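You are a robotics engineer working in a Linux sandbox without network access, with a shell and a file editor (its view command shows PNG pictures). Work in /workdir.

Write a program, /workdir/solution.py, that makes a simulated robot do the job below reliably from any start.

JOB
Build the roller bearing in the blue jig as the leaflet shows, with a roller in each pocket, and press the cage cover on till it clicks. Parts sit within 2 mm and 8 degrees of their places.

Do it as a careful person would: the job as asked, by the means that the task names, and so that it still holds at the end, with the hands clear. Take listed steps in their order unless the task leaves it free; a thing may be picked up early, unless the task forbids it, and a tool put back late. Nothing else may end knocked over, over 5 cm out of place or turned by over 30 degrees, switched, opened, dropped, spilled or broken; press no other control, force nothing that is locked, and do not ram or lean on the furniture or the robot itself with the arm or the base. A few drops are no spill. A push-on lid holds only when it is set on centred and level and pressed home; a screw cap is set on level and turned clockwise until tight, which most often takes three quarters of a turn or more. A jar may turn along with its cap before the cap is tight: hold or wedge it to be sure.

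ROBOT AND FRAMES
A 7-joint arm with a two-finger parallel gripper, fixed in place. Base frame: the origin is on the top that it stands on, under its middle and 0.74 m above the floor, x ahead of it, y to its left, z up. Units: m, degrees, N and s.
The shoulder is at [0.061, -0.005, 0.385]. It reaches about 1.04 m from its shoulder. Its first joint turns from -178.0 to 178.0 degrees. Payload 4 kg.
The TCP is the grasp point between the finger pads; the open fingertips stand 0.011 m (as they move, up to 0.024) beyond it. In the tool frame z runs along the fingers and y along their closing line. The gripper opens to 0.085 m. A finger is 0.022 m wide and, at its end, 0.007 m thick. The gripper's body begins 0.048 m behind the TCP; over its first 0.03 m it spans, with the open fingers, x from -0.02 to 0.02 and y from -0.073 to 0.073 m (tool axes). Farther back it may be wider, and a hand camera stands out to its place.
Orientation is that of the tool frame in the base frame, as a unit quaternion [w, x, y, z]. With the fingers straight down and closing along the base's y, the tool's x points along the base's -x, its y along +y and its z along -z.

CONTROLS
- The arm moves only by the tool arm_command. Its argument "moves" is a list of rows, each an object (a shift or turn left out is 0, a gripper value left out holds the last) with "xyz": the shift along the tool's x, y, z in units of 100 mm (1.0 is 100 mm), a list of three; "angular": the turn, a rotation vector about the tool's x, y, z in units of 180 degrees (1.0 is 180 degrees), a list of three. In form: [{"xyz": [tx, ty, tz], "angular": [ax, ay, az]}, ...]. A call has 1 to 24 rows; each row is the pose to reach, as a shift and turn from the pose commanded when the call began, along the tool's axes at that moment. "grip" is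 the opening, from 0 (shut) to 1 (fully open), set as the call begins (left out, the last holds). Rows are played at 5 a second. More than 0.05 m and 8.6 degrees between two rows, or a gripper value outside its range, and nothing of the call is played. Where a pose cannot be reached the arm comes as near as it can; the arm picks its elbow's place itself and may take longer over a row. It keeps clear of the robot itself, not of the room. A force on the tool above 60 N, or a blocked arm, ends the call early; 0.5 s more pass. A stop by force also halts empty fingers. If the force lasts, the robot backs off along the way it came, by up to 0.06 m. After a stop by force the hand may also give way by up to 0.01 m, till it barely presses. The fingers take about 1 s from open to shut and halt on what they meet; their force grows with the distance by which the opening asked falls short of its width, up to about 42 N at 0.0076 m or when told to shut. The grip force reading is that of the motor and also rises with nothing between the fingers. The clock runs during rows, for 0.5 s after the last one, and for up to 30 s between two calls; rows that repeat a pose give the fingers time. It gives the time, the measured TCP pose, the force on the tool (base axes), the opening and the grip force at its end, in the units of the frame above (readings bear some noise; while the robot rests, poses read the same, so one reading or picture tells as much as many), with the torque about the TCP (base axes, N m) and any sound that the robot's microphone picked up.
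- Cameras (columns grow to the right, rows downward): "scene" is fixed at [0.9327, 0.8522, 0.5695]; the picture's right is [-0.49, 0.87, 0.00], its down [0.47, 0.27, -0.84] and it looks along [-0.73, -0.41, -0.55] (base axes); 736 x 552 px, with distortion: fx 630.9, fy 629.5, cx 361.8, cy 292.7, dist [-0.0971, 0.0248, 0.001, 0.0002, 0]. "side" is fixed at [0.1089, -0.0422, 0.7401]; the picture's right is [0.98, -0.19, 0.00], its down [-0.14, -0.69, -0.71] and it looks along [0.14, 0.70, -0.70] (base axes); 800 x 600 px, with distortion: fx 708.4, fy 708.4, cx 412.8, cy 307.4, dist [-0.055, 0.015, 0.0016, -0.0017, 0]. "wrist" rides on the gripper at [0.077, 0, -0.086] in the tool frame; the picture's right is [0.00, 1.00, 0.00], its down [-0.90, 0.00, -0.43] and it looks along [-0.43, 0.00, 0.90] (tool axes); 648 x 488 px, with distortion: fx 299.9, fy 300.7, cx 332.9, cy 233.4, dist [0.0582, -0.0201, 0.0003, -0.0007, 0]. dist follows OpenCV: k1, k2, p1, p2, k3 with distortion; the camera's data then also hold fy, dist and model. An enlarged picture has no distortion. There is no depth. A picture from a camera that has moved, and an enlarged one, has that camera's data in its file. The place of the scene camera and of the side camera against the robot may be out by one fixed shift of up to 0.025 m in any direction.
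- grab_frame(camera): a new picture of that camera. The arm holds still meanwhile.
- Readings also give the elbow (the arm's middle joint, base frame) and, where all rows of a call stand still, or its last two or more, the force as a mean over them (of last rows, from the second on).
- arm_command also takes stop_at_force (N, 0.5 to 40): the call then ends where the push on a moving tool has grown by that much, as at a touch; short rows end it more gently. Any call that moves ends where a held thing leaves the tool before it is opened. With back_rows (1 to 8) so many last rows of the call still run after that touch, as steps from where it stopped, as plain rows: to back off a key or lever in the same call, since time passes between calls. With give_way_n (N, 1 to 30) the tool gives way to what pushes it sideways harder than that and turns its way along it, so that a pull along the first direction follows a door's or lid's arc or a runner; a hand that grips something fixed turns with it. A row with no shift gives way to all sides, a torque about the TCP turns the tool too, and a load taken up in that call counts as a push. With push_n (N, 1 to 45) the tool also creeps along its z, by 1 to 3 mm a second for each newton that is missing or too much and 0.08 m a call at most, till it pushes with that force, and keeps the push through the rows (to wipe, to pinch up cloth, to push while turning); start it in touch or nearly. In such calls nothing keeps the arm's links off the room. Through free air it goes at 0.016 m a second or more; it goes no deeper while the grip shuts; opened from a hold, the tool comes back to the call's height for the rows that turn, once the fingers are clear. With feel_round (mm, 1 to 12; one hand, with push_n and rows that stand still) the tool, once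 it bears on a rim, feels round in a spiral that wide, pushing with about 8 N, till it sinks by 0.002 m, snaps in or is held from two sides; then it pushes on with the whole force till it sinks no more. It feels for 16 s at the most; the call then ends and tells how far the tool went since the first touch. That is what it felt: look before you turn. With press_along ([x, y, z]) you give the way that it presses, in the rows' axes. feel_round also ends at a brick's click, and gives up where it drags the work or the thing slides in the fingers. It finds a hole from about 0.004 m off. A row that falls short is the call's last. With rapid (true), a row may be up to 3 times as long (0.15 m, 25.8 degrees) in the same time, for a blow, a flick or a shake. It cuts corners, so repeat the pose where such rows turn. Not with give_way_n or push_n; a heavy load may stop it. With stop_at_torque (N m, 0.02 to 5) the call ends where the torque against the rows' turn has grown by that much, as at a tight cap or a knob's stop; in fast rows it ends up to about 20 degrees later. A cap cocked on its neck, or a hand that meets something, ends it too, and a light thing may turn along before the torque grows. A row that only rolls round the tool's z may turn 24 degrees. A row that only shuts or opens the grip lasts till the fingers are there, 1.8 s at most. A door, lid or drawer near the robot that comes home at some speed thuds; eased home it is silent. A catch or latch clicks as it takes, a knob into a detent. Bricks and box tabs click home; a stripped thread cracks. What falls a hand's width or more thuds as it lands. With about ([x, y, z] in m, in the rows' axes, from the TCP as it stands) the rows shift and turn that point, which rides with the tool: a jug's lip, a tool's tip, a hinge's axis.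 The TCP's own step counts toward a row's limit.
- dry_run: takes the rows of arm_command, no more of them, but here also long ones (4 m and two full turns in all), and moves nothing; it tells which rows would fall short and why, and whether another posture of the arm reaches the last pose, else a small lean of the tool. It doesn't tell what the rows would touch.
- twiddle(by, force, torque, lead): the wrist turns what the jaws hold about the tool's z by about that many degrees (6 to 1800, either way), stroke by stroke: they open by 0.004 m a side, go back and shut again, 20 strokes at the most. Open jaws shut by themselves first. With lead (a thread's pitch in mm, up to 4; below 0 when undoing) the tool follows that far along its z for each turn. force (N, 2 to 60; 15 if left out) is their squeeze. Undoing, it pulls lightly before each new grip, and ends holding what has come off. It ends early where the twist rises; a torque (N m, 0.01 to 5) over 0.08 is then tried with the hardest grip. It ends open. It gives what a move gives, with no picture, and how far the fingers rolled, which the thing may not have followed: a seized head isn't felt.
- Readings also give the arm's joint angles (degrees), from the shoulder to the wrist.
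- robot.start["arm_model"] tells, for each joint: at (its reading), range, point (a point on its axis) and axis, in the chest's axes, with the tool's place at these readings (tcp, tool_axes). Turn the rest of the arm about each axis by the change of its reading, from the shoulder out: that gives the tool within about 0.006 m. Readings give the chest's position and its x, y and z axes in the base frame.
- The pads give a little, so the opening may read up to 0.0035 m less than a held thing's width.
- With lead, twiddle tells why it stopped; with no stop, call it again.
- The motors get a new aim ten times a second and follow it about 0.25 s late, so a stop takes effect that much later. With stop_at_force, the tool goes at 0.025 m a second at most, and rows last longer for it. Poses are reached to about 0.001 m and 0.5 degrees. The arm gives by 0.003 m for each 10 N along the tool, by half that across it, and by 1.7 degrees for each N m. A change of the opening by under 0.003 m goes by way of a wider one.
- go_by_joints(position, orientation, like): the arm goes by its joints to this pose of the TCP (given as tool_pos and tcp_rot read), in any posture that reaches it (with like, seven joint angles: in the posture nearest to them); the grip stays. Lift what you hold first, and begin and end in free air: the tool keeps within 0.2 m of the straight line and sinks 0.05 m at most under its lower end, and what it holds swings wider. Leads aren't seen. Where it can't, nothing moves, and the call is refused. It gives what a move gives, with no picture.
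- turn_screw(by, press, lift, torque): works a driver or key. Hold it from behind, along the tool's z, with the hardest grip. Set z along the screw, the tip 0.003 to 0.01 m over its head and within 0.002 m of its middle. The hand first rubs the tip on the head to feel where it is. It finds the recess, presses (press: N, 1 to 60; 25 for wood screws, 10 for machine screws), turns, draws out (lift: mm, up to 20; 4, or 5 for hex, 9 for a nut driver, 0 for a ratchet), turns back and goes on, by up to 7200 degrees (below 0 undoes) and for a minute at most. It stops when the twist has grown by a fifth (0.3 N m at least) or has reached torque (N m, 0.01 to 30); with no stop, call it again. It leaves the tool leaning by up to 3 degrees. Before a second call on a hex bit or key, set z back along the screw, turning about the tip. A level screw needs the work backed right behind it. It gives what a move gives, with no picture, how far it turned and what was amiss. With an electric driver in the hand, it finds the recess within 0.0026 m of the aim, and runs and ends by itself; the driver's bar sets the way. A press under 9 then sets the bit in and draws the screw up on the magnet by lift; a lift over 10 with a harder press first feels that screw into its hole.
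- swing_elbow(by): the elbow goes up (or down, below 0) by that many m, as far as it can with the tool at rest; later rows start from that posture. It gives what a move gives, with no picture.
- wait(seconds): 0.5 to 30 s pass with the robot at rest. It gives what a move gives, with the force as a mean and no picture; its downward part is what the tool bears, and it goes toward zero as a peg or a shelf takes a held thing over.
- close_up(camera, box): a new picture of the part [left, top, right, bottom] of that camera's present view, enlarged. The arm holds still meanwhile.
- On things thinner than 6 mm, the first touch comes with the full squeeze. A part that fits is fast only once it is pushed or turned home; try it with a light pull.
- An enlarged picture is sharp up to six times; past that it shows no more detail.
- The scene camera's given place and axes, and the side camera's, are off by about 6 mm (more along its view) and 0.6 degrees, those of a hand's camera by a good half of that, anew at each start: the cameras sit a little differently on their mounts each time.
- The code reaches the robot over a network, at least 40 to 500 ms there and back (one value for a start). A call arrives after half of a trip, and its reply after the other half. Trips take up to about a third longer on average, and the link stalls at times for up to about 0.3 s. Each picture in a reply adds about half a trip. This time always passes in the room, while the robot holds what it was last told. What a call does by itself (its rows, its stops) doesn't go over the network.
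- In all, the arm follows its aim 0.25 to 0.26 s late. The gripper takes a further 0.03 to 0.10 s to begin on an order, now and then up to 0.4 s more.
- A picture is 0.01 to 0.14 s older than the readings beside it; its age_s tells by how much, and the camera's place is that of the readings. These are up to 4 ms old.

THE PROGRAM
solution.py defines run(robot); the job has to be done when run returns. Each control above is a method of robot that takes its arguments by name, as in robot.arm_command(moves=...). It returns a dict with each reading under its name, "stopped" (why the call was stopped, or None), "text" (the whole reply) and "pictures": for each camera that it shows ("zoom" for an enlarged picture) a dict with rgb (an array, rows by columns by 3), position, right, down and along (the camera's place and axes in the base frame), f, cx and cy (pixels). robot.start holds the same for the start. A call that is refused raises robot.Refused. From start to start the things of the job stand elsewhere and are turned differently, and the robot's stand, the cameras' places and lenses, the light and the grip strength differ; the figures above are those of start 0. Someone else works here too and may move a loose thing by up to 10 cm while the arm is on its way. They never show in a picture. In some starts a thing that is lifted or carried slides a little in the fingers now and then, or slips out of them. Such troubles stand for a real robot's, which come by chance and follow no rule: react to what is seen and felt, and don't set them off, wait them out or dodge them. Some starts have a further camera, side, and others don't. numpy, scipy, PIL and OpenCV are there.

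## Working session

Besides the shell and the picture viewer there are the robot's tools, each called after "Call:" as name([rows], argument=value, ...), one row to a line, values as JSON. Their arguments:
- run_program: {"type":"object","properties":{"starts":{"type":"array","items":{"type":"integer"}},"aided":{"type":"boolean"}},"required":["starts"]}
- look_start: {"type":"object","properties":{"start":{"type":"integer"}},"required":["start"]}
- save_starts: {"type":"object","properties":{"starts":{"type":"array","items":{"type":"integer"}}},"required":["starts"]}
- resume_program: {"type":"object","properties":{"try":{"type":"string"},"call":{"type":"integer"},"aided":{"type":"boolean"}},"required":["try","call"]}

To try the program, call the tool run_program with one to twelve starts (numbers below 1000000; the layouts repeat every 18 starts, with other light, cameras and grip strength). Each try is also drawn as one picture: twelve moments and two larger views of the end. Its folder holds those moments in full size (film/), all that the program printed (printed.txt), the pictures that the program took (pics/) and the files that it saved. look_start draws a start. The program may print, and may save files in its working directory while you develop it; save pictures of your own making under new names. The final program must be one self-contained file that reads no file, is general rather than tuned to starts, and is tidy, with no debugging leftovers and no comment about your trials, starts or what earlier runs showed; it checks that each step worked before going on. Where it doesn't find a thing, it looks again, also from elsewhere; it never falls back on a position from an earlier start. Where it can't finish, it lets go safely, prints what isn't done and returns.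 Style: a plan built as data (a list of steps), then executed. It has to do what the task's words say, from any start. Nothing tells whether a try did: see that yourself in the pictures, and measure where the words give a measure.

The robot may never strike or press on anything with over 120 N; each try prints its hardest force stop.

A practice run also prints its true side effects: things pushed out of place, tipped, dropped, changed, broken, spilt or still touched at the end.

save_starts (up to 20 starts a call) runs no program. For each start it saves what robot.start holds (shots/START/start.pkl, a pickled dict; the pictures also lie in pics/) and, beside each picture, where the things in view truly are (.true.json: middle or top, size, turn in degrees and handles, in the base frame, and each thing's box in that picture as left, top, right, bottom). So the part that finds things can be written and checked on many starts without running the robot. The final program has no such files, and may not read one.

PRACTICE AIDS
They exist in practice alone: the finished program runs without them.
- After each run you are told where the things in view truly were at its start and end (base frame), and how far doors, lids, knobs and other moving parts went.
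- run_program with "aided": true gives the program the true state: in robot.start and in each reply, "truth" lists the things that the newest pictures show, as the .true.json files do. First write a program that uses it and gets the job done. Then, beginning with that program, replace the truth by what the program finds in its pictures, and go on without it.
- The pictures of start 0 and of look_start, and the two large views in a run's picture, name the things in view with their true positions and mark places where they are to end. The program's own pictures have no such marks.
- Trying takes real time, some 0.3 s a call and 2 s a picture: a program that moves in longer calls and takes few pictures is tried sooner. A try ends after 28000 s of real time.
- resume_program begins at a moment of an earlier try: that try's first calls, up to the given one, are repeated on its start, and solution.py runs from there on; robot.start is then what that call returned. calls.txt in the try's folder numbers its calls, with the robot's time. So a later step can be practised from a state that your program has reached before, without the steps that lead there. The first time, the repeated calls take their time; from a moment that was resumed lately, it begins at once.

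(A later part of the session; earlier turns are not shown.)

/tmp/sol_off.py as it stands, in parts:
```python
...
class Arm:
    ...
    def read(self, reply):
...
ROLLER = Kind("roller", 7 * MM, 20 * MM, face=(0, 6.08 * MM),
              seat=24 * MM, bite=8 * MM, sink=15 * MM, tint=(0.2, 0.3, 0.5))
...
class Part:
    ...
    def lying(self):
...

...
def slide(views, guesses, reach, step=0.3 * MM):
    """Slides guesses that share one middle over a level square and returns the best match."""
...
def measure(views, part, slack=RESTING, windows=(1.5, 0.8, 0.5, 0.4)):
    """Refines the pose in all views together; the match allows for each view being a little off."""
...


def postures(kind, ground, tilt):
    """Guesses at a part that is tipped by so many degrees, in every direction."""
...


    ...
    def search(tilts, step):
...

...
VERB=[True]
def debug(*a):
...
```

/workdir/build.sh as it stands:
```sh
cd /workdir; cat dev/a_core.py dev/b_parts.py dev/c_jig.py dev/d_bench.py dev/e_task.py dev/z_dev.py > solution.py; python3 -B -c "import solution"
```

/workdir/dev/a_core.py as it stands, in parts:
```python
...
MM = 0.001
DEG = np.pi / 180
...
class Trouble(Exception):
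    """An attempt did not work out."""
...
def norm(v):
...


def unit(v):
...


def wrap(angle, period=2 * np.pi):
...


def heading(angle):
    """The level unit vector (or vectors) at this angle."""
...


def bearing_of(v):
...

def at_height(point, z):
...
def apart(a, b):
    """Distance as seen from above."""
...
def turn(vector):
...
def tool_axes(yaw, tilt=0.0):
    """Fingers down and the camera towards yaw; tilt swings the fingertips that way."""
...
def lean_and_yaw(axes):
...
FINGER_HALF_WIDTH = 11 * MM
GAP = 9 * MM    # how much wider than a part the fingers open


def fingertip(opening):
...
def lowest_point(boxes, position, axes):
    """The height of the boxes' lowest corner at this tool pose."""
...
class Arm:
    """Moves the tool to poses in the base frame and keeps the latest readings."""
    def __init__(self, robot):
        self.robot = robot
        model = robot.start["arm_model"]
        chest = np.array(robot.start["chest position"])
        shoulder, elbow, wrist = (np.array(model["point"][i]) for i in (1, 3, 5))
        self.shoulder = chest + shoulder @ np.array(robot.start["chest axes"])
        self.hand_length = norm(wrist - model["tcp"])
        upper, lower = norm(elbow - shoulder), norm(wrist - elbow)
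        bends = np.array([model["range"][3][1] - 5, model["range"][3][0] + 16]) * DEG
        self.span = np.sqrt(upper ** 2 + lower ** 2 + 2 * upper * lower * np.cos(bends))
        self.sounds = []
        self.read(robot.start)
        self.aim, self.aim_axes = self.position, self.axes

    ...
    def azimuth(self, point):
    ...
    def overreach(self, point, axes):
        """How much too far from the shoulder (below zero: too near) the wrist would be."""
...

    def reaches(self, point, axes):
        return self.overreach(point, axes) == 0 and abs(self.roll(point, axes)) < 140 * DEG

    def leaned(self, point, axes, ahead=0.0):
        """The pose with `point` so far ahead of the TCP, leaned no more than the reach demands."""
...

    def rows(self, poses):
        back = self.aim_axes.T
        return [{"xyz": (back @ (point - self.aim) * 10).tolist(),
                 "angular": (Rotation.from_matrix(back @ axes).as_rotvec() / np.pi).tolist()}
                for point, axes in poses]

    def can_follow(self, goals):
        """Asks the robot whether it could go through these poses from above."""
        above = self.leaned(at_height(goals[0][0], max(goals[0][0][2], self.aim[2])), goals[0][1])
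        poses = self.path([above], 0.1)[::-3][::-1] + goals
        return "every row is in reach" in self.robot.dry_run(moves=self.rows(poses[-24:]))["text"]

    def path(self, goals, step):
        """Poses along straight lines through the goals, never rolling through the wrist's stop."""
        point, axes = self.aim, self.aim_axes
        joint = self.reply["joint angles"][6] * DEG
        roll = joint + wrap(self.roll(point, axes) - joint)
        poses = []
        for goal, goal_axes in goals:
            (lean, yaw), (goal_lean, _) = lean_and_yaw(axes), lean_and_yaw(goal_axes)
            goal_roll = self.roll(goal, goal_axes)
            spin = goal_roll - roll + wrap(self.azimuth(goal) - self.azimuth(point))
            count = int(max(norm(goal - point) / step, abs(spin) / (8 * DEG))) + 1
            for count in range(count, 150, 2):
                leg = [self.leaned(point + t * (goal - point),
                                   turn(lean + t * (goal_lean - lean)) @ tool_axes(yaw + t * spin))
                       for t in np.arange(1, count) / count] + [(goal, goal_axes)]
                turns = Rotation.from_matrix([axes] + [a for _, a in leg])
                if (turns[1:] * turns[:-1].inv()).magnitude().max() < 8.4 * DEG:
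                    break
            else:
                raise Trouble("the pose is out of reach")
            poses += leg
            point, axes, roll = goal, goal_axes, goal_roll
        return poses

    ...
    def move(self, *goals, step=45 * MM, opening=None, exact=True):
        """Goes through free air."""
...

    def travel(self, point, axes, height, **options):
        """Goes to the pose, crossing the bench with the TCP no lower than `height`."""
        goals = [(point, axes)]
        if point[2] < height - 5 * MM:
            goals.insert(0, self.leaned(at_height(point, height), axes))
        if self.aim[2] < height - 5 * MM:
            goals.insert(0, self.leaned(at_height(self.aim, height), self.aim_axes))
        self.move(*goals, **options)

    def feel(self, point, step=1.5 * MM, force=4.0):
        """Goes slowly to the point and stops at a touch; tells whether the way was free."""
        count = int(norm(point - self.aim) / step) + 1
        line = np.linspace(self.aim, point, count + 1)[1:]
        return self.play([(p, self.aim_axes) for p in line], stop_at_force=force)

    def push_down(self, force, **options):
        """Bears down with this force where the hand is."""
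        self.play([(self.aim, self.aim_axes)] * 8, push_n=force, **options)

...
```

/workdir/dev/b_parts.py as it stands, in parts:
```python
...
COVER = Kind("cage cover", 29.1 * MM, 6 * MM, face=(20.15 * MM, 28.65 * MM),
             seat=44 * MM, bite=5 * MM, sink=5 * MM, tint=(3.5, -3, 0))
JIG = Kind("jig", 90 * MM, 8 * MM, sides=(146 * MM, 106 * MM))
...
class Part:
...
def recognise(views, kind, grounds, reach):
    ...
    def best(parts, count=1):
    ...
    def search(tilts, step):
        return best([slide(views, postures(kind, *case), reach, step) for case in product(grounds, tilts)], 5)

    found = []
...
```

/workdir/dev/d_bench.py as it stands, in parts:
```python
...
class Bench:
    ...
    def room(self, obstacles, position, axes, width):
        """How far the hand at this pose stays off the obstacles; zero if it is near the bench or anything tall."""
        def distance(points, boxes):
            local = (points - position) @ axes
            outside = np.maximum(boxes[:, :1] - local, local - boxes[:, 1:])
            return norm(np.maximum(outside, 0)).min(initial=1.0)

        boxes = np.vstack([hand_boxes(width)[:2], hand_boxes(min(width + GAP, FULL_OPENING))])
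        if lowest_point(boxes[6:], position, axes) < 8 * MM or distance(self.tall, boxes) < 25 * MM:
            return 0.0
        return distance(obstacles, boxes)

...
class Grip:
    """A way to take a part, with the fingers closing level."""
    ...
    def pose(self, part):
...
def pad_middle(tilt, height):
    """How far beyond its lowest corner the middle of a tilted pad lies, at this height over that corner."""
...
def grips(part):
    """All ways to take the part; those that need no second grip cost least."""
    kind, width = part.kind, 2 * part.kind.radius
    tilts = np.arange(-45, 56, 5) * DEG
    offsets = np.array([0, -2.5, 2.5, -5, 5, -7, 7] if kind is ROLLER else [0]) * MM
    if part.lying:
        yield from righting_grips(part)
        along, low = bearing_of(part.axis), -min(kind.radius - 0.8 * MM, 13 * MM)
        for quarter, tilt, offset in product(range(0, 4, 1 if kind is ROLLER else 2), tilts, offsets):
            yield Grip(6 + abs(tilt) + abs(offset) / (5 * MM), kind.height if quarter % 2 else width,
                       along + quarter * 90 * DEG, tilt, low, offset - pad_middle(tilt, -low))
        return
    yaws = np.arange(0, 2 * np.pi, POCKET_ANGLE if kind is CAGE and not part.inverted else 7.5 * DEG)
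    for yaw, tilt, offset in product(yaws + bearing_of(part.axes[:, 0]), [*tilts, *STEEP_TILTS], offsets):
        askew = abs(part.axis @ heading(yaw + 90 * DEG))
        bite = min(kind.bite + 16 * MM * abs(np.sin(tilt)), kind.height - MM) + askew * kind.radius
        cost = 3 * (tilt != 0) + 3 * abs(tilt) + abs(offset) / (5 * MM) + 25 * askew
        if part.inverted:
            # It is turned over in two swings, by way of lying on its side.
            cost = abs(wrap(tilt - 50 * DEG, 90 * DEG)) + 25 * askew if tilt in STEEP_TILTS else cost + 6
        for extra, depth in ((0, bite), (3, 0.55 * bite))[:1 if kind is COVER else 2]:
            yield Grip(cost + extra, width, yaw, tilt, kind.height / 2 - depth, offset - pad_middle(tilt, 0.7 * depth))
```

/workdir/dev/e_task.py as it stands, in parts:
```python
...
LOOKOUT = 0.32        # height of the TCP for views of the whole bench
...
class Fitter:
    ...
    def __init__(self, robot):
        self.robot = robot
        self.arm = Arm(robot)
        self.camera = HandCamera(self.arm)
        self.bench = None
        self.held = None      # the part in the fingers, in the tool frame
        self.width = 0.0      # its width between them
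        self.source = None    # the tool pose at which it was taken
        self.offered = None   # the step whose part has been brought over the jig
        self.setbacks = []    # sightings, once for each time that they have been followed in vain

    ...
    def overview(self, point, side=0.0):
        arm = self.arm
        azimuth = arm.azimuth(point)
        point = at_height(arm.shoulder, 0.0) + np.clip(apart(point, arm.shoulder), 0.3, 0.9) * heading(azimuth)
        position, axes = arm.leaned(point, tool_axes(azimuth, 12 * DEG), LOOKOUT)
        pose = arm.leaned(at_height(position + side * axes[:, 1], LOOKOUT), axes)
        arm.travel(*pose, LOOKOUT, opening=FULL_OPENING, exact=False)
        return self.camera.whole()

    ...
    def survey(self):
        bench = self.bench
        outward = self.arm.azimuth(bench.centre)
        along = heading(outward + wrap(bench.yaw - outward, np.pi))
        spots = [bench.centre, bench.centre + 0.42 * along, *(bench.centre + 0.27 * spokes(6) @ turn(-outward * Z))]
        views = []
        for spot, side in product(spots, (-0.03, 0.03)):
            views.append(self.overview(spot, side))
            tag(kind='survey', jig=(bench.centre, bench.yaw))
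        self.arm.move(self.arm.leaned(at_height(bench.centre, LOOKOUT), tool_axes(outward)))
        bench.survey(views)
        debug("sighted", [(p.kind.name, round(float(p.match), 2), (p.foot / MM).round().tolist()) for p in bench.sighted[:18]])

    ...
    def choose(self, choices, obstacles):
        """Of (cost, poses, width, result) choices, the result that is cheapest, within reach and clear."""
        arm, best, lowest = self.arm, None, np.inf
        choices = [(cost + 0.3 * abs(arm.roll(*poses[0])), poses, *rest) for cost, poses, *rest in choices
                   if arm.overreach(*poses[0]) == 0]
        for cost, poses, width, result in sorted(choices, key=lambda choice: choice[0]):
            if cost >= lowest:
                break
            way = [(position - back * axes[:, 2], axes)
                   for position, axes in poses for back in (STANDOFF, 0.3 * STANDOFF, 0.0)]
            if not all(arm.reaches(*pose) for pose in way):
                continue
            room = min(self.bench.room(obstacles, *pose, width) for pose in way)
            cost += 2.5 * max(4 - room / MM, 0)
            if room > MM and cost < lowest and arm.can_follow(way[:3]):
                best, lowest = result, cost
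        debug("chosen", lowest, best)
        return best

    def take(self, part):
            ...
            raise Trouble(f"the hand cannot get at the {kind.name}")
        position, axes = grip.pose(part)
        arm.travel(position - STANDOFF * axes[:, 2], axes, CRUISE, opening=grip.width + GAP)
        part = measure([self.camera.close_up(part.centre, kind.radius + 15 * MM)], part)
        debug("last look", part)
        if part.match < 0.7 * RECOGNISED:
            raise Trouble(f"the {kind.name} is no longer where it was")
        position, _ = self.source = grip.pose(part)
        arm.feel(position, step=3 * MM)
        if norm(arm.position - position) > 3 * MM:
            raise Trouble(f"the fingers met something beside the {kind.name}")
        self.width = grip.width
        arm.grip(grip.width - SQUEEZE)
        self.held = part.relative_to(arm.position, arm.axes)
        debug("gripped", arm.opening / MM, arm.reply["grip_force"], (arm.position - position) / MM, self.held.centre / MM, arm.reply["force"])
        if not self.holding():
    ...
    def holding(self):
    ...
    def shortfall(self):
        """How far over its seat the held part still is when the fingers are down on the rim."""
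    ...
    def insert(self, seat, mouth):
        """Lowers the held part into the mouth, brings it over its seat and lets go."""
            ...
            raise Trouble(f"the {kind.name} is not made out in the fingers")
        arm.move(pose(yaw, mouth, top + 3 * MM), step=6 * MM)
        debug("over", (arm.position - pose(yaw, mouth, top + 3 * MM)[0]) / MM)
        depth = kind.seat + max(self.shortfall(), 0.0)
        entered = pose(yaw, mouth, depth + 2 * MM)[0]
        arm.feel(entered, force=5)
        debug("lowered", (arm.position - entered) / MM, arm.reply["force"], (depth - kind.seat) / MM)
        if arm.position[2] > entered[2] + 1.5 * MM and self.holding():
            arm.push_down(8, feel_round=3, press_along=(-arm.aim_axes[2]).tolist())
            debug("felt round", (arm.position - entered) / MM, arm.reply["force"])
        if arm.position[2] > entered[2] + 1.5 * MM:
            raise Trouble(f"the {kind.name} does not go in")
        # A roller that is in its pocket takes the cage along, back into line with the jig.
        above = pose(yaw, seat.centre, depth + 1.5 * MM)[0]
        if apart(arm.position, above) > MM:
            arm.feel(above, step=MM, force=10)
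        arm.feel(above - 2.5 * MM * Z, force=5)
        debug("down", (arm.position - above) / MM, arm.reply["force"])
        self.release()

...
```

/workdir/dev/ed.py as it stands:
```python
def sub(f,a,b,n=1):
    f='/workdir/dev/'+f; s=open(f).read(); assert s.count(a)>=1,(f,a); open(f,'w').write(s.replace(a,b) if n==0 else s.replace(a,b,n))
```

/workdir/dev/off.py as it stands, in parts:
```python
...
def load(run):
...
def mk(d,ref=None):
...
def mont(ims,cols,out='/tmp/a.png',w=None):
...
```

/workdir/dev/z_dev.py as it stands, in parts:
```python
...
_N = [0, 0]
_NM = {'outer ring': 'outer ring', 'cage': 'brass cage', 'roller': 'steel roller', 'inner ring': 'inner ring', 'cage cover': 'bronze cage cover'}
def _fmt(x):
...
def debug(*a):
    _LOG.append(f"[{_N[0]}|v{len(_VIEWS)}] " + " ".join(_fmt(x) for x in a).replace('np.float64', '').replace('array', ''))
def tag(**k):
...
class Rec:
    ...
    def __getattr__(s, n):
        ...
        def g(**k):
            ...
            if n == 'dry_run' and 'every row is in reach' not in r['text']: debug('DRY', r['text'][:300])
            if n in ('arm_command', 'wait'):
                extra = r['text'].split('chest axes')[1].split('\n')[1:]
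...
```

```bash
cd /workdir && cat > dev/stat.py <<'E'
import sys,re,glob,numpy as np
np.set_printoptions(suppress=True,precision=1,linewidth=200)
for d in sorted(glob.glob(f'/workdir/runs/{sys.argv[1]}_*')):
    T=open(d+'/debug.txt').read()
    v=lambda pat:np.array([[float(x) for x in m.split()] for m in re.findall(pat,T)])
    g=v(r'gripped \S+ \S+ \[([^\]]*)\]'); o=v(r'\] over \[([^\]]*)\]'); h=v(r'\] held \S+ \[[^\]]*\] \[([^\]]*)\]')
    print(d.split('/')[-1],'grip',g.std(0),'over',o.std(0),'round',T.count('felt round'),'press8',T.count('pressed 8'),'slides',[round(x,1) for x in h[:,2] if x<-1],'SHORT',T.count('SHORT'),'DRY',T.count('DRY'),'reach',T.count('out of reach, appr'), re.findall(r'touch (\S+)',T))
E
python3 dev/stat.py 010 | sed 's/np.float64//g'; grep -m1 -o "the forearm leant.*" runs/010_start24/debug.txt; python3 dev/calls.py 010_start24 316 329 j; grep -n "DRY" runs/010_start24/debug.txt | cut -c1-250 | head -12
```

```text
010_start13 grip [1.4 1.1 1.6] over [0.9 0.6 0.4] round 3 press8 0 slides [(-1.5)] SHORT 0 DRY 0 reach 0 ['0.30']
010_start16 grip [0.4 0.4 0.4] over [0.4 0.4 0.3] round 1 press8 0 slides [(-4.3)] SHORT 0 DRY 0 reach 0 ['0.40']
010_start22 grip [0.6 1.2 0.6] over [0.5 0.5 0.5] round 1 press8 0 slides [(-1.9)] SHORT 0 DRY 0 reach 0 ['0.40']
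010_start23 grip [0.6 0.8 0.8] over [0.6 0.5 0.7] round 3 press8 0 slides [(-4.2), (-1.8), (-1.1)] SHORT 2 DRY 0 reach 0 ['1.10']
010_start24 grip [0.4 0.4 0.4] over [0.4 0.3 0.3] round 0 press8 0 slides [(-1.4), (-2.2)] SHORT 0 DRY 15 reach 0 ['0.30']
010_start27 grip [0.9 1.1 1.5] over [0.4 0.5 0.6] round 4 press8 1 slides [] SHORT 0 DRY 0 reach 0 ['3.80']
010_start28 grip [0.3 0.6 0.3] over [0.4 0.4 0.5] round 0 press8 0 slides [] SHORT 0 DRY 0 reach 0 ['0.10']
010_start30 grip [0.8 1.2 0.8] over [0.6 0.7 0.5] round 2 press8 0 slides [(-5.1), (-1.4)] SHORT 1 DRY 0 reach 6 []
010_start31 grip [0.9 1.1 1.6] over [0.5 0.6 0.5] round 2 press8 0 slides [] SHORT 0 DRY 0 reach 0 ['0.30']
010_start34 grip [0.8 0.5 0.8] over [0.4 0.5 0.5] round 4 press8 0 slides [] SHORT 1 DRY 0 reach 0 ['0.30']
010_start35 grip [0.9 0.6 0.7] over [0.5 0.5 0.3] round 2 press8 0 slides [] SHORT 0 DRY 0 reach 0 ['0.60']
010_start9 grip [1.3 1.2 2.2] over [1.  0.5 0.7] round 6 press8 0 slides [] SHORT 1 DRY 0 reach 0 ['0.30']
the forearm leant on something, up to 82 N'] [0.3136, -0.0813, 0.112] [0.5, 0.0, 0.3]
316 arm_ 2r [-75.  -22.1   0.5] grip=1.0 381.3 [ 271.3 -168.   110. ] [0.0, 0.1, -0.3] 0.0854 0.2  [-37.7, 34.4, 0.9, 138.9, -1.6, 7.5, 15.5] [0.2456, -0.1493, 0.7323]
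317 wait 382.4 [ 271.4 -168.1  110. ] [0.0, -0.4, 0.2] 0.0854 0.0  [-37.7, 34.4, 0.9, 138.8, -1.7, 7.8, 15.4] [0.2456, -0.1493, 0.7323]
319 arm_ 2r [ -0.3 -60.   -0. ] grip=1.0 383.5 [ 294.8 -112.4  109.8] [1.0, -1.0, 0.0] 0.0854 0.1  [-24.2, 34.3, 1.8, 140.5, -6.9, 6.3, 7.8] [0.2726, -0.0982, 0.7304]
320 wait 384.6 [ 294.8 -112.7  109.8] [0.3, 0.3, -0.2] 0.0854 0.0  [-24.8, 34.3, 1.5, 140.5, -6.8, 6.3, 8.0] [0.2704, -0.1048, 0.7334]
328 arm_ 14r [  2.1 -38.3  46. ] grip=0.27 391.3 [313.6 -81.3 112. ] [0.5, 0.0, 0.3] 0.0238 0.1 stopped in row 13: the arm was blocked (forearm on [48.9, 57.5, 55.9, 131.4, -37.0, 30.3, -76.2] [0.3038, 0.2645, 0.6078]
329 arm_ 15r [ 140.5    2.6 -158.9] grip=1.0 395.1 [ 308.8 -122.1  319.7] [-0.8, -0.3, -0.8] 0.0846 0.0  [109.6, 9.7, 146.1, 132.3, -9.3, 44.0, 11.0] [0.0526, 0.0763, 0.8004]
336:[538|v128] DRY would fall short: row 4, 5, 6, 7 (row 4: joint 1, 7 at its end (1 is at the shoulder); short by 0.003 m and 4.0 degrees; another posture of the arm reaches the last pose)
337:[539|v128] DRY would fall short: row 4, 5, 6, 7 (row 4: joint 1, 7 at its end (1 is at the shoulder); short by 0.004 m and 8.0 degrees; another posture of the arm reaches the last pose)
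338:[540|v128] DRY would fall short: row 5, 6, 7 (row 5: joint 3, 7 at its end (1 is at the shoulder); short by 0.028 m and 0.0 degrees; another posture of the arm reaches the last pose)
339:[542|v128] DRY would fall short: row 4, 5, 6, 7 (row 4: joint 1, 7 at its end (1 is at the shoulder); short by 0.003 m and 4.0 degrees; another posture of the arm reaches the last pose)
340:[543|v128] DRY would fall short: row 4, 5, 6, 7 (row 4: joint 1, 7 at its end (1 is at the shoulder); short by 0.004 m and 8.0 degrees; another posture of the arm reaches the last pose)
341:[545|v128] DRY would fall short: row 4, 5, 6, 7 (row 4: joint 1, 7 at its end (1 is at the shoulder); short by 0.004 m and 8.0 degrees; another posture of the arm reaches the last pose)
395:[608|v147] DRY would fall short: row 4, 5, 6, 7 (row 4: joint 1, 7 at its end (1 is at the shoulder); short by 0.002 m and 6.0 degrees; another posture of the arm reaches the last pose)
396:[609|v147] DRY would fall short: row 4, 5, 6, 7 (row 4: joint 1, 7 at its end (1 is at the shoulder); short by 0.004 m and 8.0 degrees; another posture of the arm reaches the last pose)
397:[611|v147] DRY would fall short: row 4, 5, 6, 7 (row 4: joint 1, 7 at its end (1 is at the shoulder); short by 0.002 m and 6.0 degrees; another posture of the arm reaches the last pose)
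398:[612|v147] DRY would fall short: row 4, 5, 6, 7 (row 4: joint 1, 7 at its end (1 is at the shoulder); short by 0.004 m and 9.0 degrees; another posture of the arm reaches the last pose)
453:[677|v166] DRY would fall short: row 4, 5, 6, 7 (row 4: joint 1, 7 at its end (1 is at the shoulder); short by 0.002 m and 6.0 degrees; another posture of the arm reaches the last pose)
454:[678|v166] DRY would fall short: row 4, 5, 6, 7 (row 4: joint 1, 7 at its end (1 is at the shoulder); short by 0.004 m and 9.0 degrees; another posture of the arm reaches the last pose)
```

View /workdir/runs/010_start24/film.png

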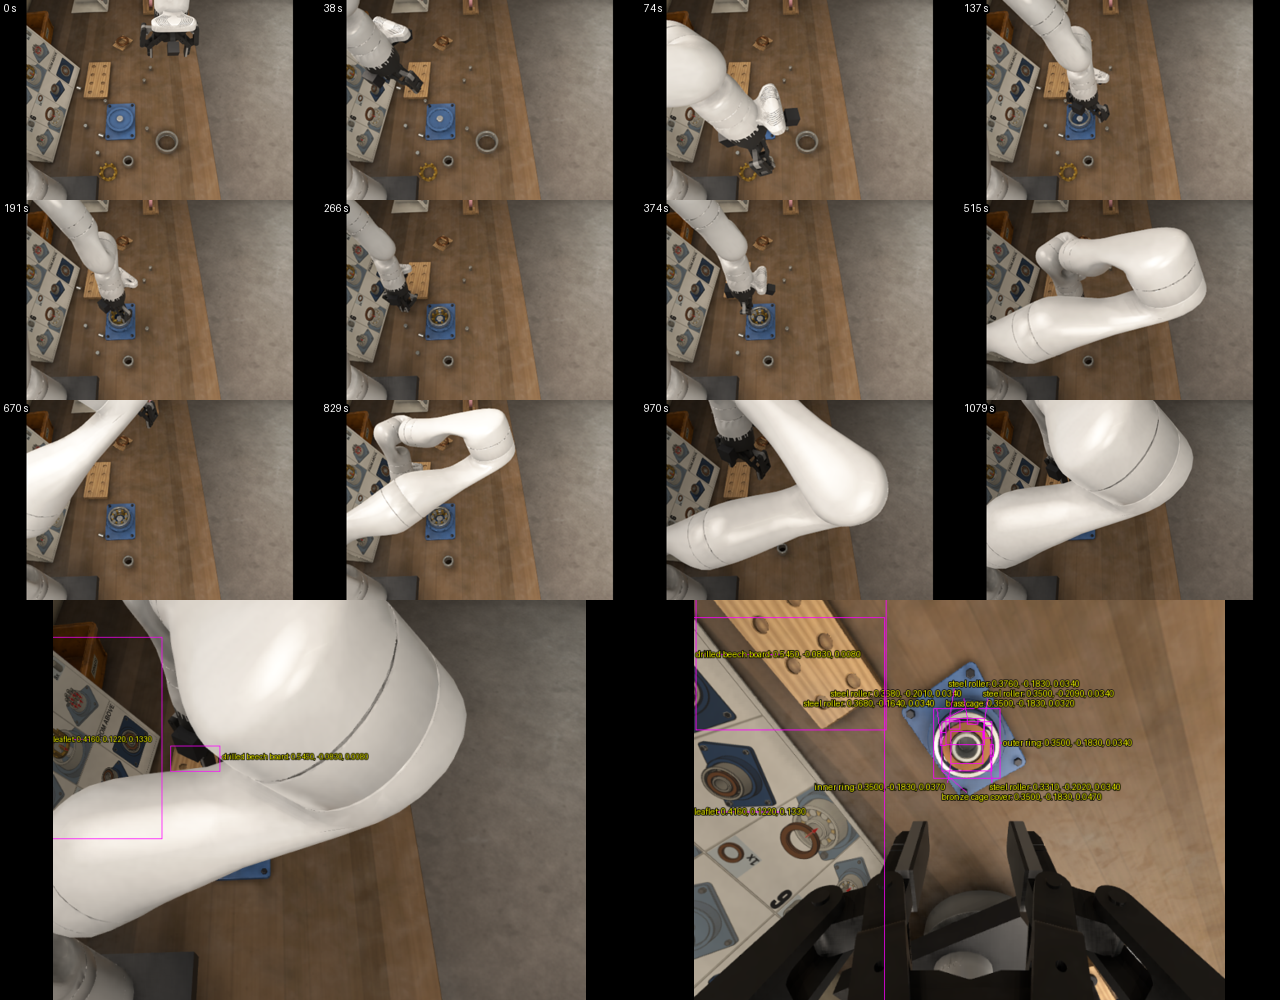

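```bash
cd /workdir && cat > /tmp/t5.py <<'E'
import pickle,numpy as np,glob
np.set_printoptions(suppress=True,precision=3,linewidth=200)
L=pickle.load(open('runs/010_start24/log.pkl','rb')); m=L[0][2]['arm_model']
for k in m: print(k,np.array(m[k]).tolist())
print(L[0][2]['chest position'],L[0][2]['chest axes'],L[0][2]['joint angles'],L[0][2]['tool_pos'])
for d in sorted(glob.glob('runs/010_*')+glob.glob('runs/007_*')):
    L=pickle.load(open(d+'/log.pkl','rb'))
    J=np.array([r['joint angles'] for n,k,r in L if 'joint angles' in r]); E=np.array([r['elbow'] for n,k,r in L if 'elbow' in r])
    print(d[5:],J[0].round()[[0,2,4,6]],J.min(0).round(),J.max(0).round(),E[:,1].min(),E[:,1].max())
E
python3 /tmp/t5.py | sed 's/\. / /g; s/  */ /g'
```

```text
at [-44.78, 25.68, 4.4, 85.58, -2.05, 68.82, -130.52]
range [[-175.0, 175.0], [-126.0, 126.0], [-175.0, 175.0], [2.0, 145.0], [-175.0, 175.0], [-117.0, 117.0], [-175.0, 175.0]]
point [[0.06, 0.0, -0.1283], [0.0562, -0.0038, 0.0], [0.1164, -0.0726, 0.1896], [0.1859, -0.1326, 0.379], [0.317, -0.2761, 0.3035], [0.3813, -0.3511, 0.2652], [0.3814, -0.351, 0.0978]]
axis [[0.0, 0.0, 1.0], [0.7044, 0.7098, 0.0], [-0.3076, 0.3052, -0.9012], [0.7514, 0.659, -0.0332], [-0.6057, 0.7089, 0.3614], [0.7603, 0.6496, 0.0], [0.0, -0.0001, 1.0]]
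slides [False, False, False, False, False, False, False]
tcp [0.3814, -0.351, -0.0443]
tool_axes [[-1.0, 0.0002, 0.0], [0.0002, 1.0, 0.0001], [0.0, 0.0001, -1.0]]
[0.0, -0.0001, 0.3848] [[1.0, -0.0002, 0.0], [0.0002, 1.0, 0.0], [0.0, 0.0, 1.0]] [-44.8, 25.7, 4.4, 85.6, -2.0, 68.8, -130.5] [0.3813, -0.3511, 0.3406]
007_start0 [ 15 -26 14 137.] [ 15 -23 -57 22 -22 -28 -118.] [114 87 26 139 54 96 137.] -0.112 0.4053
007_start1 [-47 -78 37 142.] [-69 -24 -78 21 -72 -16 -95.] [ 31 85 60 141 62 79 142.] -0.3087 0.0437
007_start5 [ 68 -4 2 107.] [-10 -26 -29 8 -69 -29 -58.] [ 99 89 76 140 21 88 107.] -0.1701 0.302
007_start9 [-21 -49 29 139.] [-55 -84 -49 57 -64 1 -94.] [145 60 124 141 85 100 139.] -0.3791 0.0961
010_start13 [ -72 5 -2 -103.] [ -72 -95 -41 24 -40 -11 -130.] [161 65 141 142 116 101 57.] -0.42 0.0598
010_start16 [ 14 -28 15 137.] [ 6 -18 -28 18 -55 -8 -68.] [ 83 84 63 137 22 80 137.] -0.1175 0.3021
010_start22 [ -69 5 -2 -106.] [ -69 -19 -44 22 -56 -14 -106.] [ 26 97 65 137 52 82 96.] -0.3597 0.0526
010_start23 [ 62 -5 3 113.] [-11 -18 -28 12 -67 -31 -58.] [ 86 89 66 137 15 86 113.] -0.1205 0.3028
010_start24 [ -45 4 -2 -130.] [ -58 -108 -35 23 -76 -75 -130.] [155 71 155 141 174 101 73.] -0.4155 0.2645
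010_start27 [ -45 5 -3 -129.] [ -56 -88 -34 21 -95 -0 -129.] [153 84 133 140 106 101 104.] -0.415 0.074
010_start28 [ 56 -8 4 113.] [ -4 -20 -51 16 -143 -64 -58.] [ 91 88 74 137 19 81 150.] -0.1396 0.3318
010_start30 [ 70 -10 7 97.] [ 20 -20 -12 17 -64 -1 -50.] [ 91 82 46 140 19 81 97.] -0.0974 0.3242
010_start31 [-24 -54 30 148.] [-85 -15 -54 20 -53 -26 -70.] [ 7 86 55 140 37 80 148.] -0.3606 0.0427
010_start34 [ 58 -2 1 120.] [ 4 -19 -6 15 -58 -11 -57.] [ 88 83 67 137 17 81 120.] -0.1259 0.3017
010_start35 [ -22 20 -10 -137.] [ -67 -15 -29 16 -52 -25 -137.] [ 18 84 53 137 36 83 87.] -0.2922 0.0237
010_start9 [-21 -49 29 139.] [ -56 -93 -49 18 -93 -2 -163.] [157 59 149 140 102 101 139.] -0.4178 0.0856
```

```bash
cd /workdir && cat > /tmp/t6.py <<'E'
import sys,re,glob,numpy as np
np.set_printoptions(suppress=True,precision=1,linewidth=200)
A=lambda s:np.array([float(x) for x in re.search(r'\] [a-z ]+ \[([^\]]*)\]',s).group(1).split()])
for d in sorted(glob.glob(f'/workdir/runs/{sys.argv[1]}_*')):
    L=open(d+'/debug.txt').read().split('\n'); step=''
    yaw=float([l for l in L if 'calib' in l][-1].split()[-1])
    for i,l in enumerate(L):
        if 'STEP' in l: step=l.split('STEP ')[1]
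        if '] over' in l: o=A(l)
        if '] lowered' in l: lo=A(l); f=re.findall(r'\[[^\]]*\]',l)[2]
        if 'felt round' in l:
            fr=A(l); a=np.radians(yaw+45*(int(step.split()[-2])-1)) if 'pocket' in step else 0
            R=np.array([[np.cos(a),np.sin(a),0],[-np.sin(a),np.cos(a),0],[0,0,1]])
            print(d.split('start')[-1],step[4:14],step[-3:],'over',R@o,'stop',R@lo,R@np.array(eval(f)),'end',R@fr)
E
python3 /tmp/t6.py 010; python3 dev/stat.py 008 | sed 's/np.float64//g' | cut -c1-80
```

```text
13 a roller i 4 0 over [-0.7  0.1  0.9] stop [-1.6  0.2  5.7] [-0.4  0.3  0.9] end [-1.9  2.6 -2.9]
13 a roller i 5 0 over [-1.2 -0.3  1.4] stop [-1.5 -0.   5.4] [0.  0.3 1.3] end [-1.2 -0.1 -2.8]
13 the inner  s 0 over [1.4 1.1 0.9] stop [ 1.4  1.  16. ] [-0.3 -0.6 -0.6] end [ 1.1  0.3 -6.1]
16 the outer  g 0 over [-0.3  0.3 -0.2] stop [0.1 0.2 1.6] [-0.1 -0.7 -3. ] end [ 0.1 -0.4 -5.2]
22 a roller i 8 0 over [-0.5  1.1 -0.4] stop [-0.7  0.7  4.8] [ 0.3 -1.2  0.8] end [-1.6  1.  -2.6]
23 a roller i 2 0 over [-0.5 -0.1  0.1] stop [-1.1  0.   6. ] [-0.6  0.4  0.1] end [ 0.6  2.9 -6.2]
23 a roller i 6 0 over [0.3 0.2 0.9] stop [-1.6 -0.6  6.1] [0.8 0.6 1. ] end [-0.7  1.  -6.5]
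23 a roller i 8 0 over [-1.  -0.5 -0.5] stop [-0.6  0.1  2.1] [-0.2 -0.4  0. ] end [ 0.3 -1.7 -2.6]
27 a roller i 4 0 over [-0.8  0.7  1.1] stop [-1.   0.   3.2] [ 0.1 -0.1  0.6] end [-0.6  0.2 -2.8]
27 a roller i 5 0 over [0.8 0.5 0.6] stop [1.3 0.3 7.7] [-0.7 -1.   0.2] end [-3.7  2.1 -3.6]
27 a roller i 7 0 over [-0.1 -1.1  0.7] stop [-1.1 -0.2  3.7] [-0.1  0.6 -0.6] end [-2.4 -0.  -6.5]
27 the inner  s 0 over [-0.3  0.3  1.1] stop [0.6 0.5 1.6] [ 0.1  1.1 -1.1] end [-0.  -0.7 -6.2]
30 a roller i 6 0 over [0.5 0.8 0.4] stop [0.4 1.4 2.9] [-0.6  0.2 -0.2] end [ 1.7 -1.8 -3. ]
30 the inner  s 0 over [1.1 0.9 0.3] stop [ 0.9  1.  15.7] [-1.  -0.1 -1.4] end [ 1.1 -0.3 -6.1]
31 a roller i 3 0 over [ 0.7  0.4 -0.8] stop [-0.9  0.2  3.9] [-0.4 -0.3  0.5] end [-1.3  0.  -2.6]
31 a roller i 8 0 over [-0.8 -1.2  0.7] stop [ 0.  -2.2  5.8] [-0.1  0.3  0.5] end [-0.3  0.3 -2.8]
34 a roller i 4 0 over [ 0.5  0.6 -1.1] stop [-0.3  0.4  3.2] [ 0.1 -0.1  0.8] end [-0.6  0.8 -2.7]
34 a roller i 5 0 over [ 0.2  0.4 -0.2] stop [0.  0.1 2. ] [ 1.1 -0.5 -0.1] end [ 1.6 -0.2 -2.7]
34 a roller i 6 0 over [-0.2  0.1 -0.1] stop [0.7 1.1 1.9] [ 0.1 -0.3 -0.4] end [-0.6  2.3 -2.9]
34 a roller i 7 0 over [-0.9 -0.3 -0.1] stop [ 0.2 -0.5  4. ] [ 0.2  1.1 -0.6] end [-0.9 -0.2 -2.9]
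35 a roller i 2 1 over [-0.8 -0.3  0.3] stop [-0.3  0.3  4.1] [0.6 0.2 0.7] end [ 0.9 -1.5 -6.3]
35 the inner  s 1 over [1.2 1.  0.7] stop [ 0.7  0.2 14.8] [-0.6 -0.6  0.3] end [ 0.6  0.1 -6.1]
9 a roller i 1 0 over [-1.2 -0.1  0.3] stop [-2.4 -0.   5. ] [0.6 0.2 0.2] end [-0.   2.4 -2.6]
9 a roller i 4 1 over [-0.9 -2.1 -0.3] stop [-1.9 -2.4  6. ] [ 0.7 -0.6  0.8] end [ 0.3 -1.2 -2.7]
9 a roller i 5 0 over [-0.6 -0.5 -0.4] stop [-0.6 -0.4  4.8] [ 0.1  0.4 -0.3] end [-0.6  1.1 -2.6]
9 a roller i 7 0 over [ 0.4 -1.2 -0.9] stop [ 0.3 -2.8  6.6] [-0.2  0.4  0.3] end [ 1.4 -3.4 -2.5]
9 a roller i 8 0 over [-0.9 -0.3 -0.6] stop [-1.1 -0.4  4.6] [-0.1  0.7  0.2] end [ 0.4  0.6 -2.6]
9 the cover  e 3 over [1.2 0.2 0.8] stop [-1.2  0.5  1.6] [ 0.3 -0.7 -0.8] end [-0.1  1.5 -3.1]Traceback (most recent call last):
  File "/workdir/dev/stat.py", line 6, in <module>
    g=v(r'gripped \S+ \S+ \[([^\]]*)\]'); o=v(r'\] over \[([^\]]*)\]'); h=v(r'\] held \S+ \[[^\]]*\] \[([^\]]*)\]')
                                                                          ~^^^^^^^^^^^^^^^^^^^^^^^^^^^^^^^^^^^^^^^^
  File "/workdir/dev/stat.py", line 5, in <lambda>
    v=lambda pat:np.array([[float(x) for x in m.split()] for m in re.findall(pat,T)])
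                            ~~~~~^^^
ValueError: could not convert string to float: '(([-0.02,'
```

```bash
cd /workdir && python3 - <<'E'
import sys; sys.path.insert(0,'/workdir/dev'); sys.dont_write_bytecode=True
from ed import sub
sub('a_core.py','''        upper, lower = norm(elbow - shoulder), norm(wrist - elbow)
''','''        upper, lower = self.links = norm(elbow - shoulder), norm(wrist - elbow)
''')
sub('a_core.py','''    def reaches(self, point, axes):
        return self.overreach(point, axes) == 0 and abs(self.roll(point, axes)) < 140 * DEG
''','''    def posture(self, point, axes):
        """About what the joints read at this pose with the elbow straight up."""
        upper, lower = self.links
        wrist = point - self.hand_length * axes[:, 2] - self.shoulder
        bend = np.arccos(np.clip((wrist @ wrist - upper ** 2 - lower ** 2) / (2 * upper * lower), -1, 1))
        stoop = np.arccos(unit(wrist)[2]) - np.arctan2(lower * np.sin(bend), upper + lower * np.cos(bend))
        forearm = turn(bearing_of(wrist) * Z) @ turn((stoop + bend) * Y)
        twist = wrap(bearing_of(axes[:, 2] @ forearm), np.pi)
        forearm = forearm @ turn(twist * Z)
        pitch = np.arctan2(*(axes[:, 2] @ forearm)[::2])
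        roll = bearing_of(axes[:, 0] @ forearm @ turn(pitch * Y))
        return np.array([bearing_of(wrist), stoop, 0, bend, -twist, pitch, wrap(np.pi - roll)])

    def reaches(self, point, axes):
        if self.overreach(point, axes) != 0 or abs(self.roll(point, axes)) > 140 * DEG:
            return False
        return np.all(np.abs(self.posture(point, axes)[5:]) < np.array([105, 150]) * DEG)
''')
sub('a_core.py','''        """Goes to the pose, crossing the bench with the TCP no lower than `height`."""
        goals = [(point, axes)]
''','''        """Goes to the pose, crossing the bench with the TCP no lower than `height`."""
        # Rows that lean the hand to a side swing the elbow out, so such turns are made by the joints.
        joints = np.array(self.reply["joint angles"]) * DEG
        if self.leans_aside(self.aim, self.aim_axes) or abs(joints[2]) > 30 * DEG or abs(joints[4]) > 60 * DEG:
            self.move(self.leaned(at_height(self.aim, max(self.aim[2], HEADROOM)), self.aim_axes), exact=False)
            upright = self.upright(self.aim, self.aim_axes)
            self.swivel(*upright, self.posture(*upright))
        if self.leans_aside(point, axes):
            above = at_height(point, max(point[2], HEADROOM))
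            self.travel(*self.upright(above, axes), height, **options)
            self.swivel(*self.leaned(above, axes), self.posture(point, axes))
        goals = [(point, axes)]
''')
sub('a_core.py','''    def travel(self''','''    def swivel(self, point, axes, posture):
        """Goes to a pose close by, in the posture that is nearest to the given one."""
        x, y, z, w = Rotation.from_matrix(axes).as_quat().tolist()
        t0 = self.reply["time_s"]  # debug(
        self.read(self.robot.go_by_joints(position=point.tolist(), orientation=[w, x, y, z],
                                          like=(posture / DEG).tolist()))
        debug("swivel", (posture / DEG).round(), self.reply["joint angles"], (self.position - point) / MM, self.reply["time_s"] - t0)
        self.aim, self.aim_axes = self.position, self.axes
        if self.reply["stopped"]:
            raise Trouble(self.reply["stopped"].split(";")[0])
        self.aim, self.aim_axes = point, axes

    def travel(self''')
sub('a_core.py','''    def rows(self, poses):''','''    def upright(self, point, axes):
        return self.leaned(point, tool_axes(lean_and_yaw(axes)[1]))

    def leans_aside(self, point, axes):
        return abs(axes[:, 2] @ heading(self.azimuth(point) + 90 * DEG)) > np.sin(13 * DEG)

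    def rows(self, poses):''')
sub('a_core.py','''GAP = 9 * MM    # how much wider than a part the fingers open
''','''GAP = 9 * MM    # how much wider than a part the fingers open
HEADROOM = 0.18    # height of the TCP at which the hand may swing freely
''')
sub('a_core.py','''    def push_down(self''','''    def creep(self, point, **options):
        """The same, but goes on to make up for what the arm is off."""
        free = self.feel(point, **options)
        for _ in range(3):
            if free and norm(self.position - point) > 0.5 * MM:
                self.aim = self.position
                free = self.feel(point, **options)
        return free

    def push_down(self''')
s=open('/workdir/dev/a_core.py').read()
a=s.index('    def can_follow'); b=s.index('    def path(')
open('/workdir/dev/a_core.py','w').write(s[:a]+s[b:])
sub('e_task.py',' and cost < lowest and arm.can_follow(way[:3]):',' and cost < lowest:')
sub('e_task.py','''        point = at_height(arm.shoulder, 0.0) + np.clip(apart(point, arm.shoulder), 0.3, 0.9) * heading(azimuth)
        position, axes = arm.leaned(point, tool_axes(azimuth, 12 * DEG), LOOKOUT)
''','''        distance = np.clip(apart(point, arm.shoulder), 0.22, 0.9)
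        # The wrist stays well out from the shoulder, where the arm keeps its posture.
        axes = tool_axes(azimuth, min((distance - 0.34) / (LOOKOUT + arm.hand_length), 12 * DEG))
        position, axes = arm.leaned(at_height(arm.shoulder, 0.0) + distance * heading(azimuth), axes, LOOKOUT)
''')
sub('e_task.py','''        self.arm.move(self.arm.leaned(at_height(bench.centre, LOOKOUT), tool_axes(outward)))
''','''        self.arm.move(self.arm.leaned(at_height(bench.centre, LOOKOUT), tool_axes(outward)), exact=False)
''')
sub('e_task.py','''        arm.feel(position, step=3 * MM)
        if norm''','''        arm.creep(position, step=3 * MM)
        if norm''')
sub('e_task.py','''        arm.move(pose(yaw, mouth, top + 3 * MM), step=6 * MM)
        debug("over", (arm.position - pose(yaw, mouth, top + 3 * MM)[0]) / MM)
        depth = kind.seat + max(self.shortfall(), 0.0)
        entered = pose(yaw, mouth, depth + 2 * MM)[0]
        arm.feel(entered, force=5)
        debug("lowered", (arm.position - entered) / MM, arm.reply["force"], (depth - kind.seat) / MM)
        if arm.position[2] > entered[2] + 1.5 * MM and self.holding():
            arm.push_down(8, feel_round=3, press_along=(-arm.aim_axes[2]).tolist())
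            debug("felt round", (arm.position - entered) / MM, arm.reply["force"])
        if arm.position[2] > entered[2] + 1.5 * MM:
''','''        arm.move(pose(yaw, mouth, top + 4 * MM), step=6 * MM)
        depth = kind.seat + max(self.shortfall(), 0.0)
        *stages, entered = (pose(yaw, mouth, max(height, depth + 2 * MM))[0]
                            for height in (top + 2 * MM, top - 2.5 * MM, depth))
        if all(arm.creep(stage, force=5) for stage in stages):
            debug("over", (arm.position - stages[-1]) / MM)
            arm.feel(entered, force=5)
        debug("lowered", (arm.position - entered) / MM, arm.reply["force"], (depth - kind.seat) / MM)
        if arm.position[2] > entered[2] + 2.5 * MM and self.holding():
            arm.push_down(8, feel_round=2.5, press_along=(-arm.aim_axes[2]).tolist())
            debug("felt round", (arm.position - entered) / MM, arm.reply["force"])
        if arm.position[2] > entered[2] + 2.5 * MM:
''')
sub('e_task.py','''        if apart(arm.position, above) > MM:
            arm.feel(above, step=MM, force=10)
''','''        if apart(arm.position, above) > MM:
            arm.aim = arm.position
            arm.feel(above, step=MM, force=10)
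''')
sub('b_parts.py','seat=44 * MM, bite=5 * MM, sink=5 * MM','seat=44 * MM, bite=8.5 * MM, sink=12 * MM')
sub('d_bench.py','''        bite = min(kind.bite + 16 * MM * abs(np.sin(tilt)), kind.height - MM) + askew * kind.radius
''','''        bite = min(kind.bite + 16 * MM * abs(np.sin(tilt)), max(kind.height - MM, 11 * MM)) + askew * kind.radius
''')
sub('d_bench.py','''        for extra, depth in ((0, bite), (3, 0.55 * bite))[:1 if kind is COVER else 2]:
            yield Grip(cost + extra, width, yaw, tilt, kind.height / 2 - depth, offset - pad_middle(tilt, 0.7 * depth))''',
'''        for extra, depth in ((0, bite), (3, min(0.6 * bite, kind.height - 0.9 * MM))):
            behind = min(pad_middle(tilt, 0.7 * depth), 0.2 * depth / max(np.tan(abs(tilt)), 1e-6))
            yield Grip(cost + extra, width, yaw, tilt, kind.height / 2 - depth, offset - behind)''')
sub('d_bench.py','''        if lowest_point(boxes[6:], position, axes) < 8 * MM or distance(self.tall, boxes) < 25 * MM:
            return 0.0
''','''        wrist = position + boxes[-1, 0, 2] * axes[:, 2]
        if (lowest_point(boxes, position, axes) < 0 or lowest_point(boxes[6:], position, axes) < 8 * MM
                or abs((wrist - self.centre) @ self.jig.axes[:, 1]) > 0.38 or distance(self.tall, boxes) < 25 * MM):
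            return 0.0
''')
sub('d_bench.py','''zero if it is near the bench or anything tall."""''','''zero near the bench, its far side or anything tall."""''')
sub('z_dev.py',"if n in ('arm_command', 'wait'):","if n in ('arm_command', 'wait', 'go_by_joints'):")
E
sh build.sh; cat > /tmp/t7.py <<'E'
import sys; sys.path.insert(0,'dev')
from off import *
class R: pass
L=pickle.load(open('runs/010_start24/log.pkl','rb')); r=R(); r.start=L[0][2]; arm=Arm(r); m=r.start['arm_model']
def fk(q):
    p=np.array(m['tcp']); A=np.array(m['tool_axes']).T
    for i in range(6,-1,-1):
        T=turn(np.array(m['axis'][i])*(q[i]-m['at'][i]*DEG)); p=T@(p-m['point'][i])+m['point'][i]; A=T@A
    return p+r.start['chest position'],A
for d in (.25,.4,.6):
  for yaw in (0,45,90,130):
    for tilt in (50,-40):
        p=np.array([d+.06,0,.18]); ax=tool_axes(yaw*DEG,tilt*DEG)
        if not arm.reaches(at_height(p,.03),ax): continue
        q=arm.posture(*arm.leaned(p,ax)); q0=arm.posture(*arm.upright(p,ax)); P=np.array([fk(q0+t*(q-q0))[0] for t in np.linspace(0,1,11)])
        print(d,yaw,tilt,(q/DEG).round(),'err',round(norm(fk(q)[0]-p)*1000),round(Rotation.from_matrix(fk(q)[1]@ax.T).magnitude()/DEG),'dev',round(apart(P,P[0]).max()*1000),'z',round(P[:,2].min()*1000))
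V=load('010_start24'); mont([mk(V[75]).rgb,mk(V[76]).rgb],2,w=500)
E
python3 /tmp/t7.py
```

```text
0.25 0 -40 [  0.  44.   0. 105.  -0.  71.  -0.] err 6 0 dev 1 z 170
0.25 45 -40 [ 20.  42.   0. 112.  17.  65.  12.] err 6 0 dev 14 z 169
0.25 90 -40 [ 39.  37.   0. 130.  41.  49.  14.] err 5 0 dev 38 z 166
0.4 0 -40 [ 0. 58.  0. 70. -0. 92. -0.] err 6 0 dev 4 z 168
0.4 45 50 [-35.  43.   0. 137.  80. -50.  -0.] err 6 0 dev 133 z 136
0.4 45 -40 [15. 53.  0. 81. 19. 82. 21.] err 6 0 dev 8 z 167
0.4 90 -40 [ 27.  44.   0. 105.  42.  59.  32.] err 6 0 dev 29 z 163
0.6 0 50 [  1.  44.   0. 122.  -1. -37.   0.] err 6 0 dev 29 z 133
0.6 45 50 [-21.  50.   0. 103. -89.  44. 143.] err 6 0 dev 76 z 162
0.6 90 50 [-21.  66.   0.  57. -46.  83. 128.] err 7 0 dev 23 z 155
0.6 90 -40 [19. 62.  0. 60. 39. 76. 56.] err 6 0 dev 16 z 163
0.6 130 -40 [18. 48.  0. 95. 66. 41. 59.] err 6 0 dev 44 z 167
```

View /tmp/a.png

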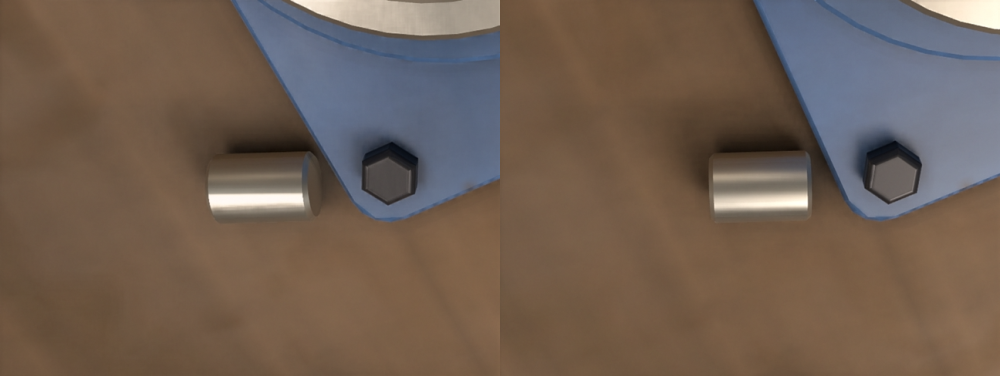

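```bash
cd /workdir && python3 - <<'E'
import sys; sys.path.insert(0,'/workdir/dev'); sys.dont_write_bytecode=True
from ed import sub
sub('a_core.py','''    def path(''','''    def admits(self, point, axes):
        """Asks the robot whether any posture of the arm reaches this pose."""
        verdict = self.robot.dry_run(moves=self.rows([(point, axes)]))["text"]
        return "every row is in reach" in verdict or "another posture of the arm reaches" in verdict

    def path(''')
sub('e_task.py',' and cost < lowest:',' and cost < lowest and arm.admits(*poses[0]):')
E
cat > /tmp/t8.py <<'E'
import sys; sys.path.insert(0,'dev')
from off import *
sol_off.VERB[0]=False
C=[]
for r in sorted(glob.glob('runs/00[789]_*')+glob.glob('runs/01*')):
    try: L=load(r[5:])
    except Exception: continue
    for i,d in enumerate(L):
        if d.get('kind')=='examine' and d['sighting'][0]=='roller' and d.get('truth'):
            g=np.array(d['sighting'][1]).reshape(-1,3)[0]
            T=[t for t in d['truth'] if t['name']=='steel roller' and t['tilt']>45 and apart(np.array(t['centre']),g)<.015]
            if T: C.append((r[5:],[L[i-1],d],at_height(g,T[0]['centre'][2]-.007),T[0]))
pickle.dump(C,open('/tmp/lying.pkl','wb'))
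for r,D,g,T in C:
    V=[mk(d) for d in D]
    p=slide(V,postures(ROLLER,g,90),.015); out=[]
    for o in np.arange(-4.5,5,1.5):
        q=measure(V,replace(p,centre=p.centre+o*MM*p.axes[:,1])); out.append(f"{(q.centre-T['centre'])@q.axes[:,1]/MM:.1f}:{q.match:.2f}")
    print(r,D[1]['n'],*out)
E
python3 /tmp/t8.py; grep -ho "DRY.*" runs/*/debug.txt | sed 's/[0-9.]\+/N/g; s/row N\(, N\)*/row N/g' | sort | uniq -c | sort -rn | cut -c1-250 | head
```

```text
010_start24 53 -4.4:0.26 -3.0:0.54 -1.3:0.53 -0.2:0.81 -0.2:0.81 3.8:0.31 3.8:0.30
010_start24 58 -4.5:0.15 -2.9:0.23 0.2:0.89 0.2:0.89 0.2:0.89 4.1:0.23 4.6:0.20
010_start24 63 -3.7:0.09 -1.7:0.17 -0.7:0.21 -0.3:0.19 0.3:0.15 2.8:0.13 3.8:0.10
010_start24 77 -6.1:0.35 -6.1:0.37 -3.5:0.36 -3.2:0.45 -0.0:0.65 -0.0:0.65 -0.0:0.65
010_start24 128 -6.3:0.36 -6.0:0.34 -3.1:0.56 -3.1:0.55 -1.3:0.39 0.1:0.83 0.1:0.83
010_start24 147 -6.1:0.33 -6.0:0.37 -2.9:0.55 -2.9:0.55 -1.5:0.39 -0.0:0.73 -0.0:0.73
010_start24 166 -3.9:0.39 -3.0:0.52 -2.3:0.37 -0.0:0.75 -0.0:0.75 4.6:0.35 4.6:0.35
010_start24 171 -4.3:0.15 -2.8:0.19 0.1:0.86 0.1:0.86 0.7:0.54 3.9:0.24 4.4:0.21
     15 DRY would fall short: row N (row N: joint N, N at its end (N is at the shoulder); short by N m and N degrees; another posture of the arm reaches the last pose)
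```

```bash
cd /workdir && python3 - <<'E'
import sys; sys.path.insert(0,'/workdir/dev'); sys.dont_write_bytecode=True
from ed import sub
sub('b_parts.py','''        return best([slide(views, postures(kind, *case), reach, step) for case in product(grounds, tilts)], 5)
''','''        for part in best([slide(views, postures(kind, *case), reach, step) for case in product(grounds, tilts)], 5):
            # Streaks of light along a lying part look like its sides, so it is also tried beside them.
            for aside in np.arange(-3, 4) * 1.5 * MM if part.lying else [0.0]:
                yield replace(part, centre=part.centre + aside * np.cross(Z, part.axis))
''')
E
sh build.sh
```

```text
(no output)
```

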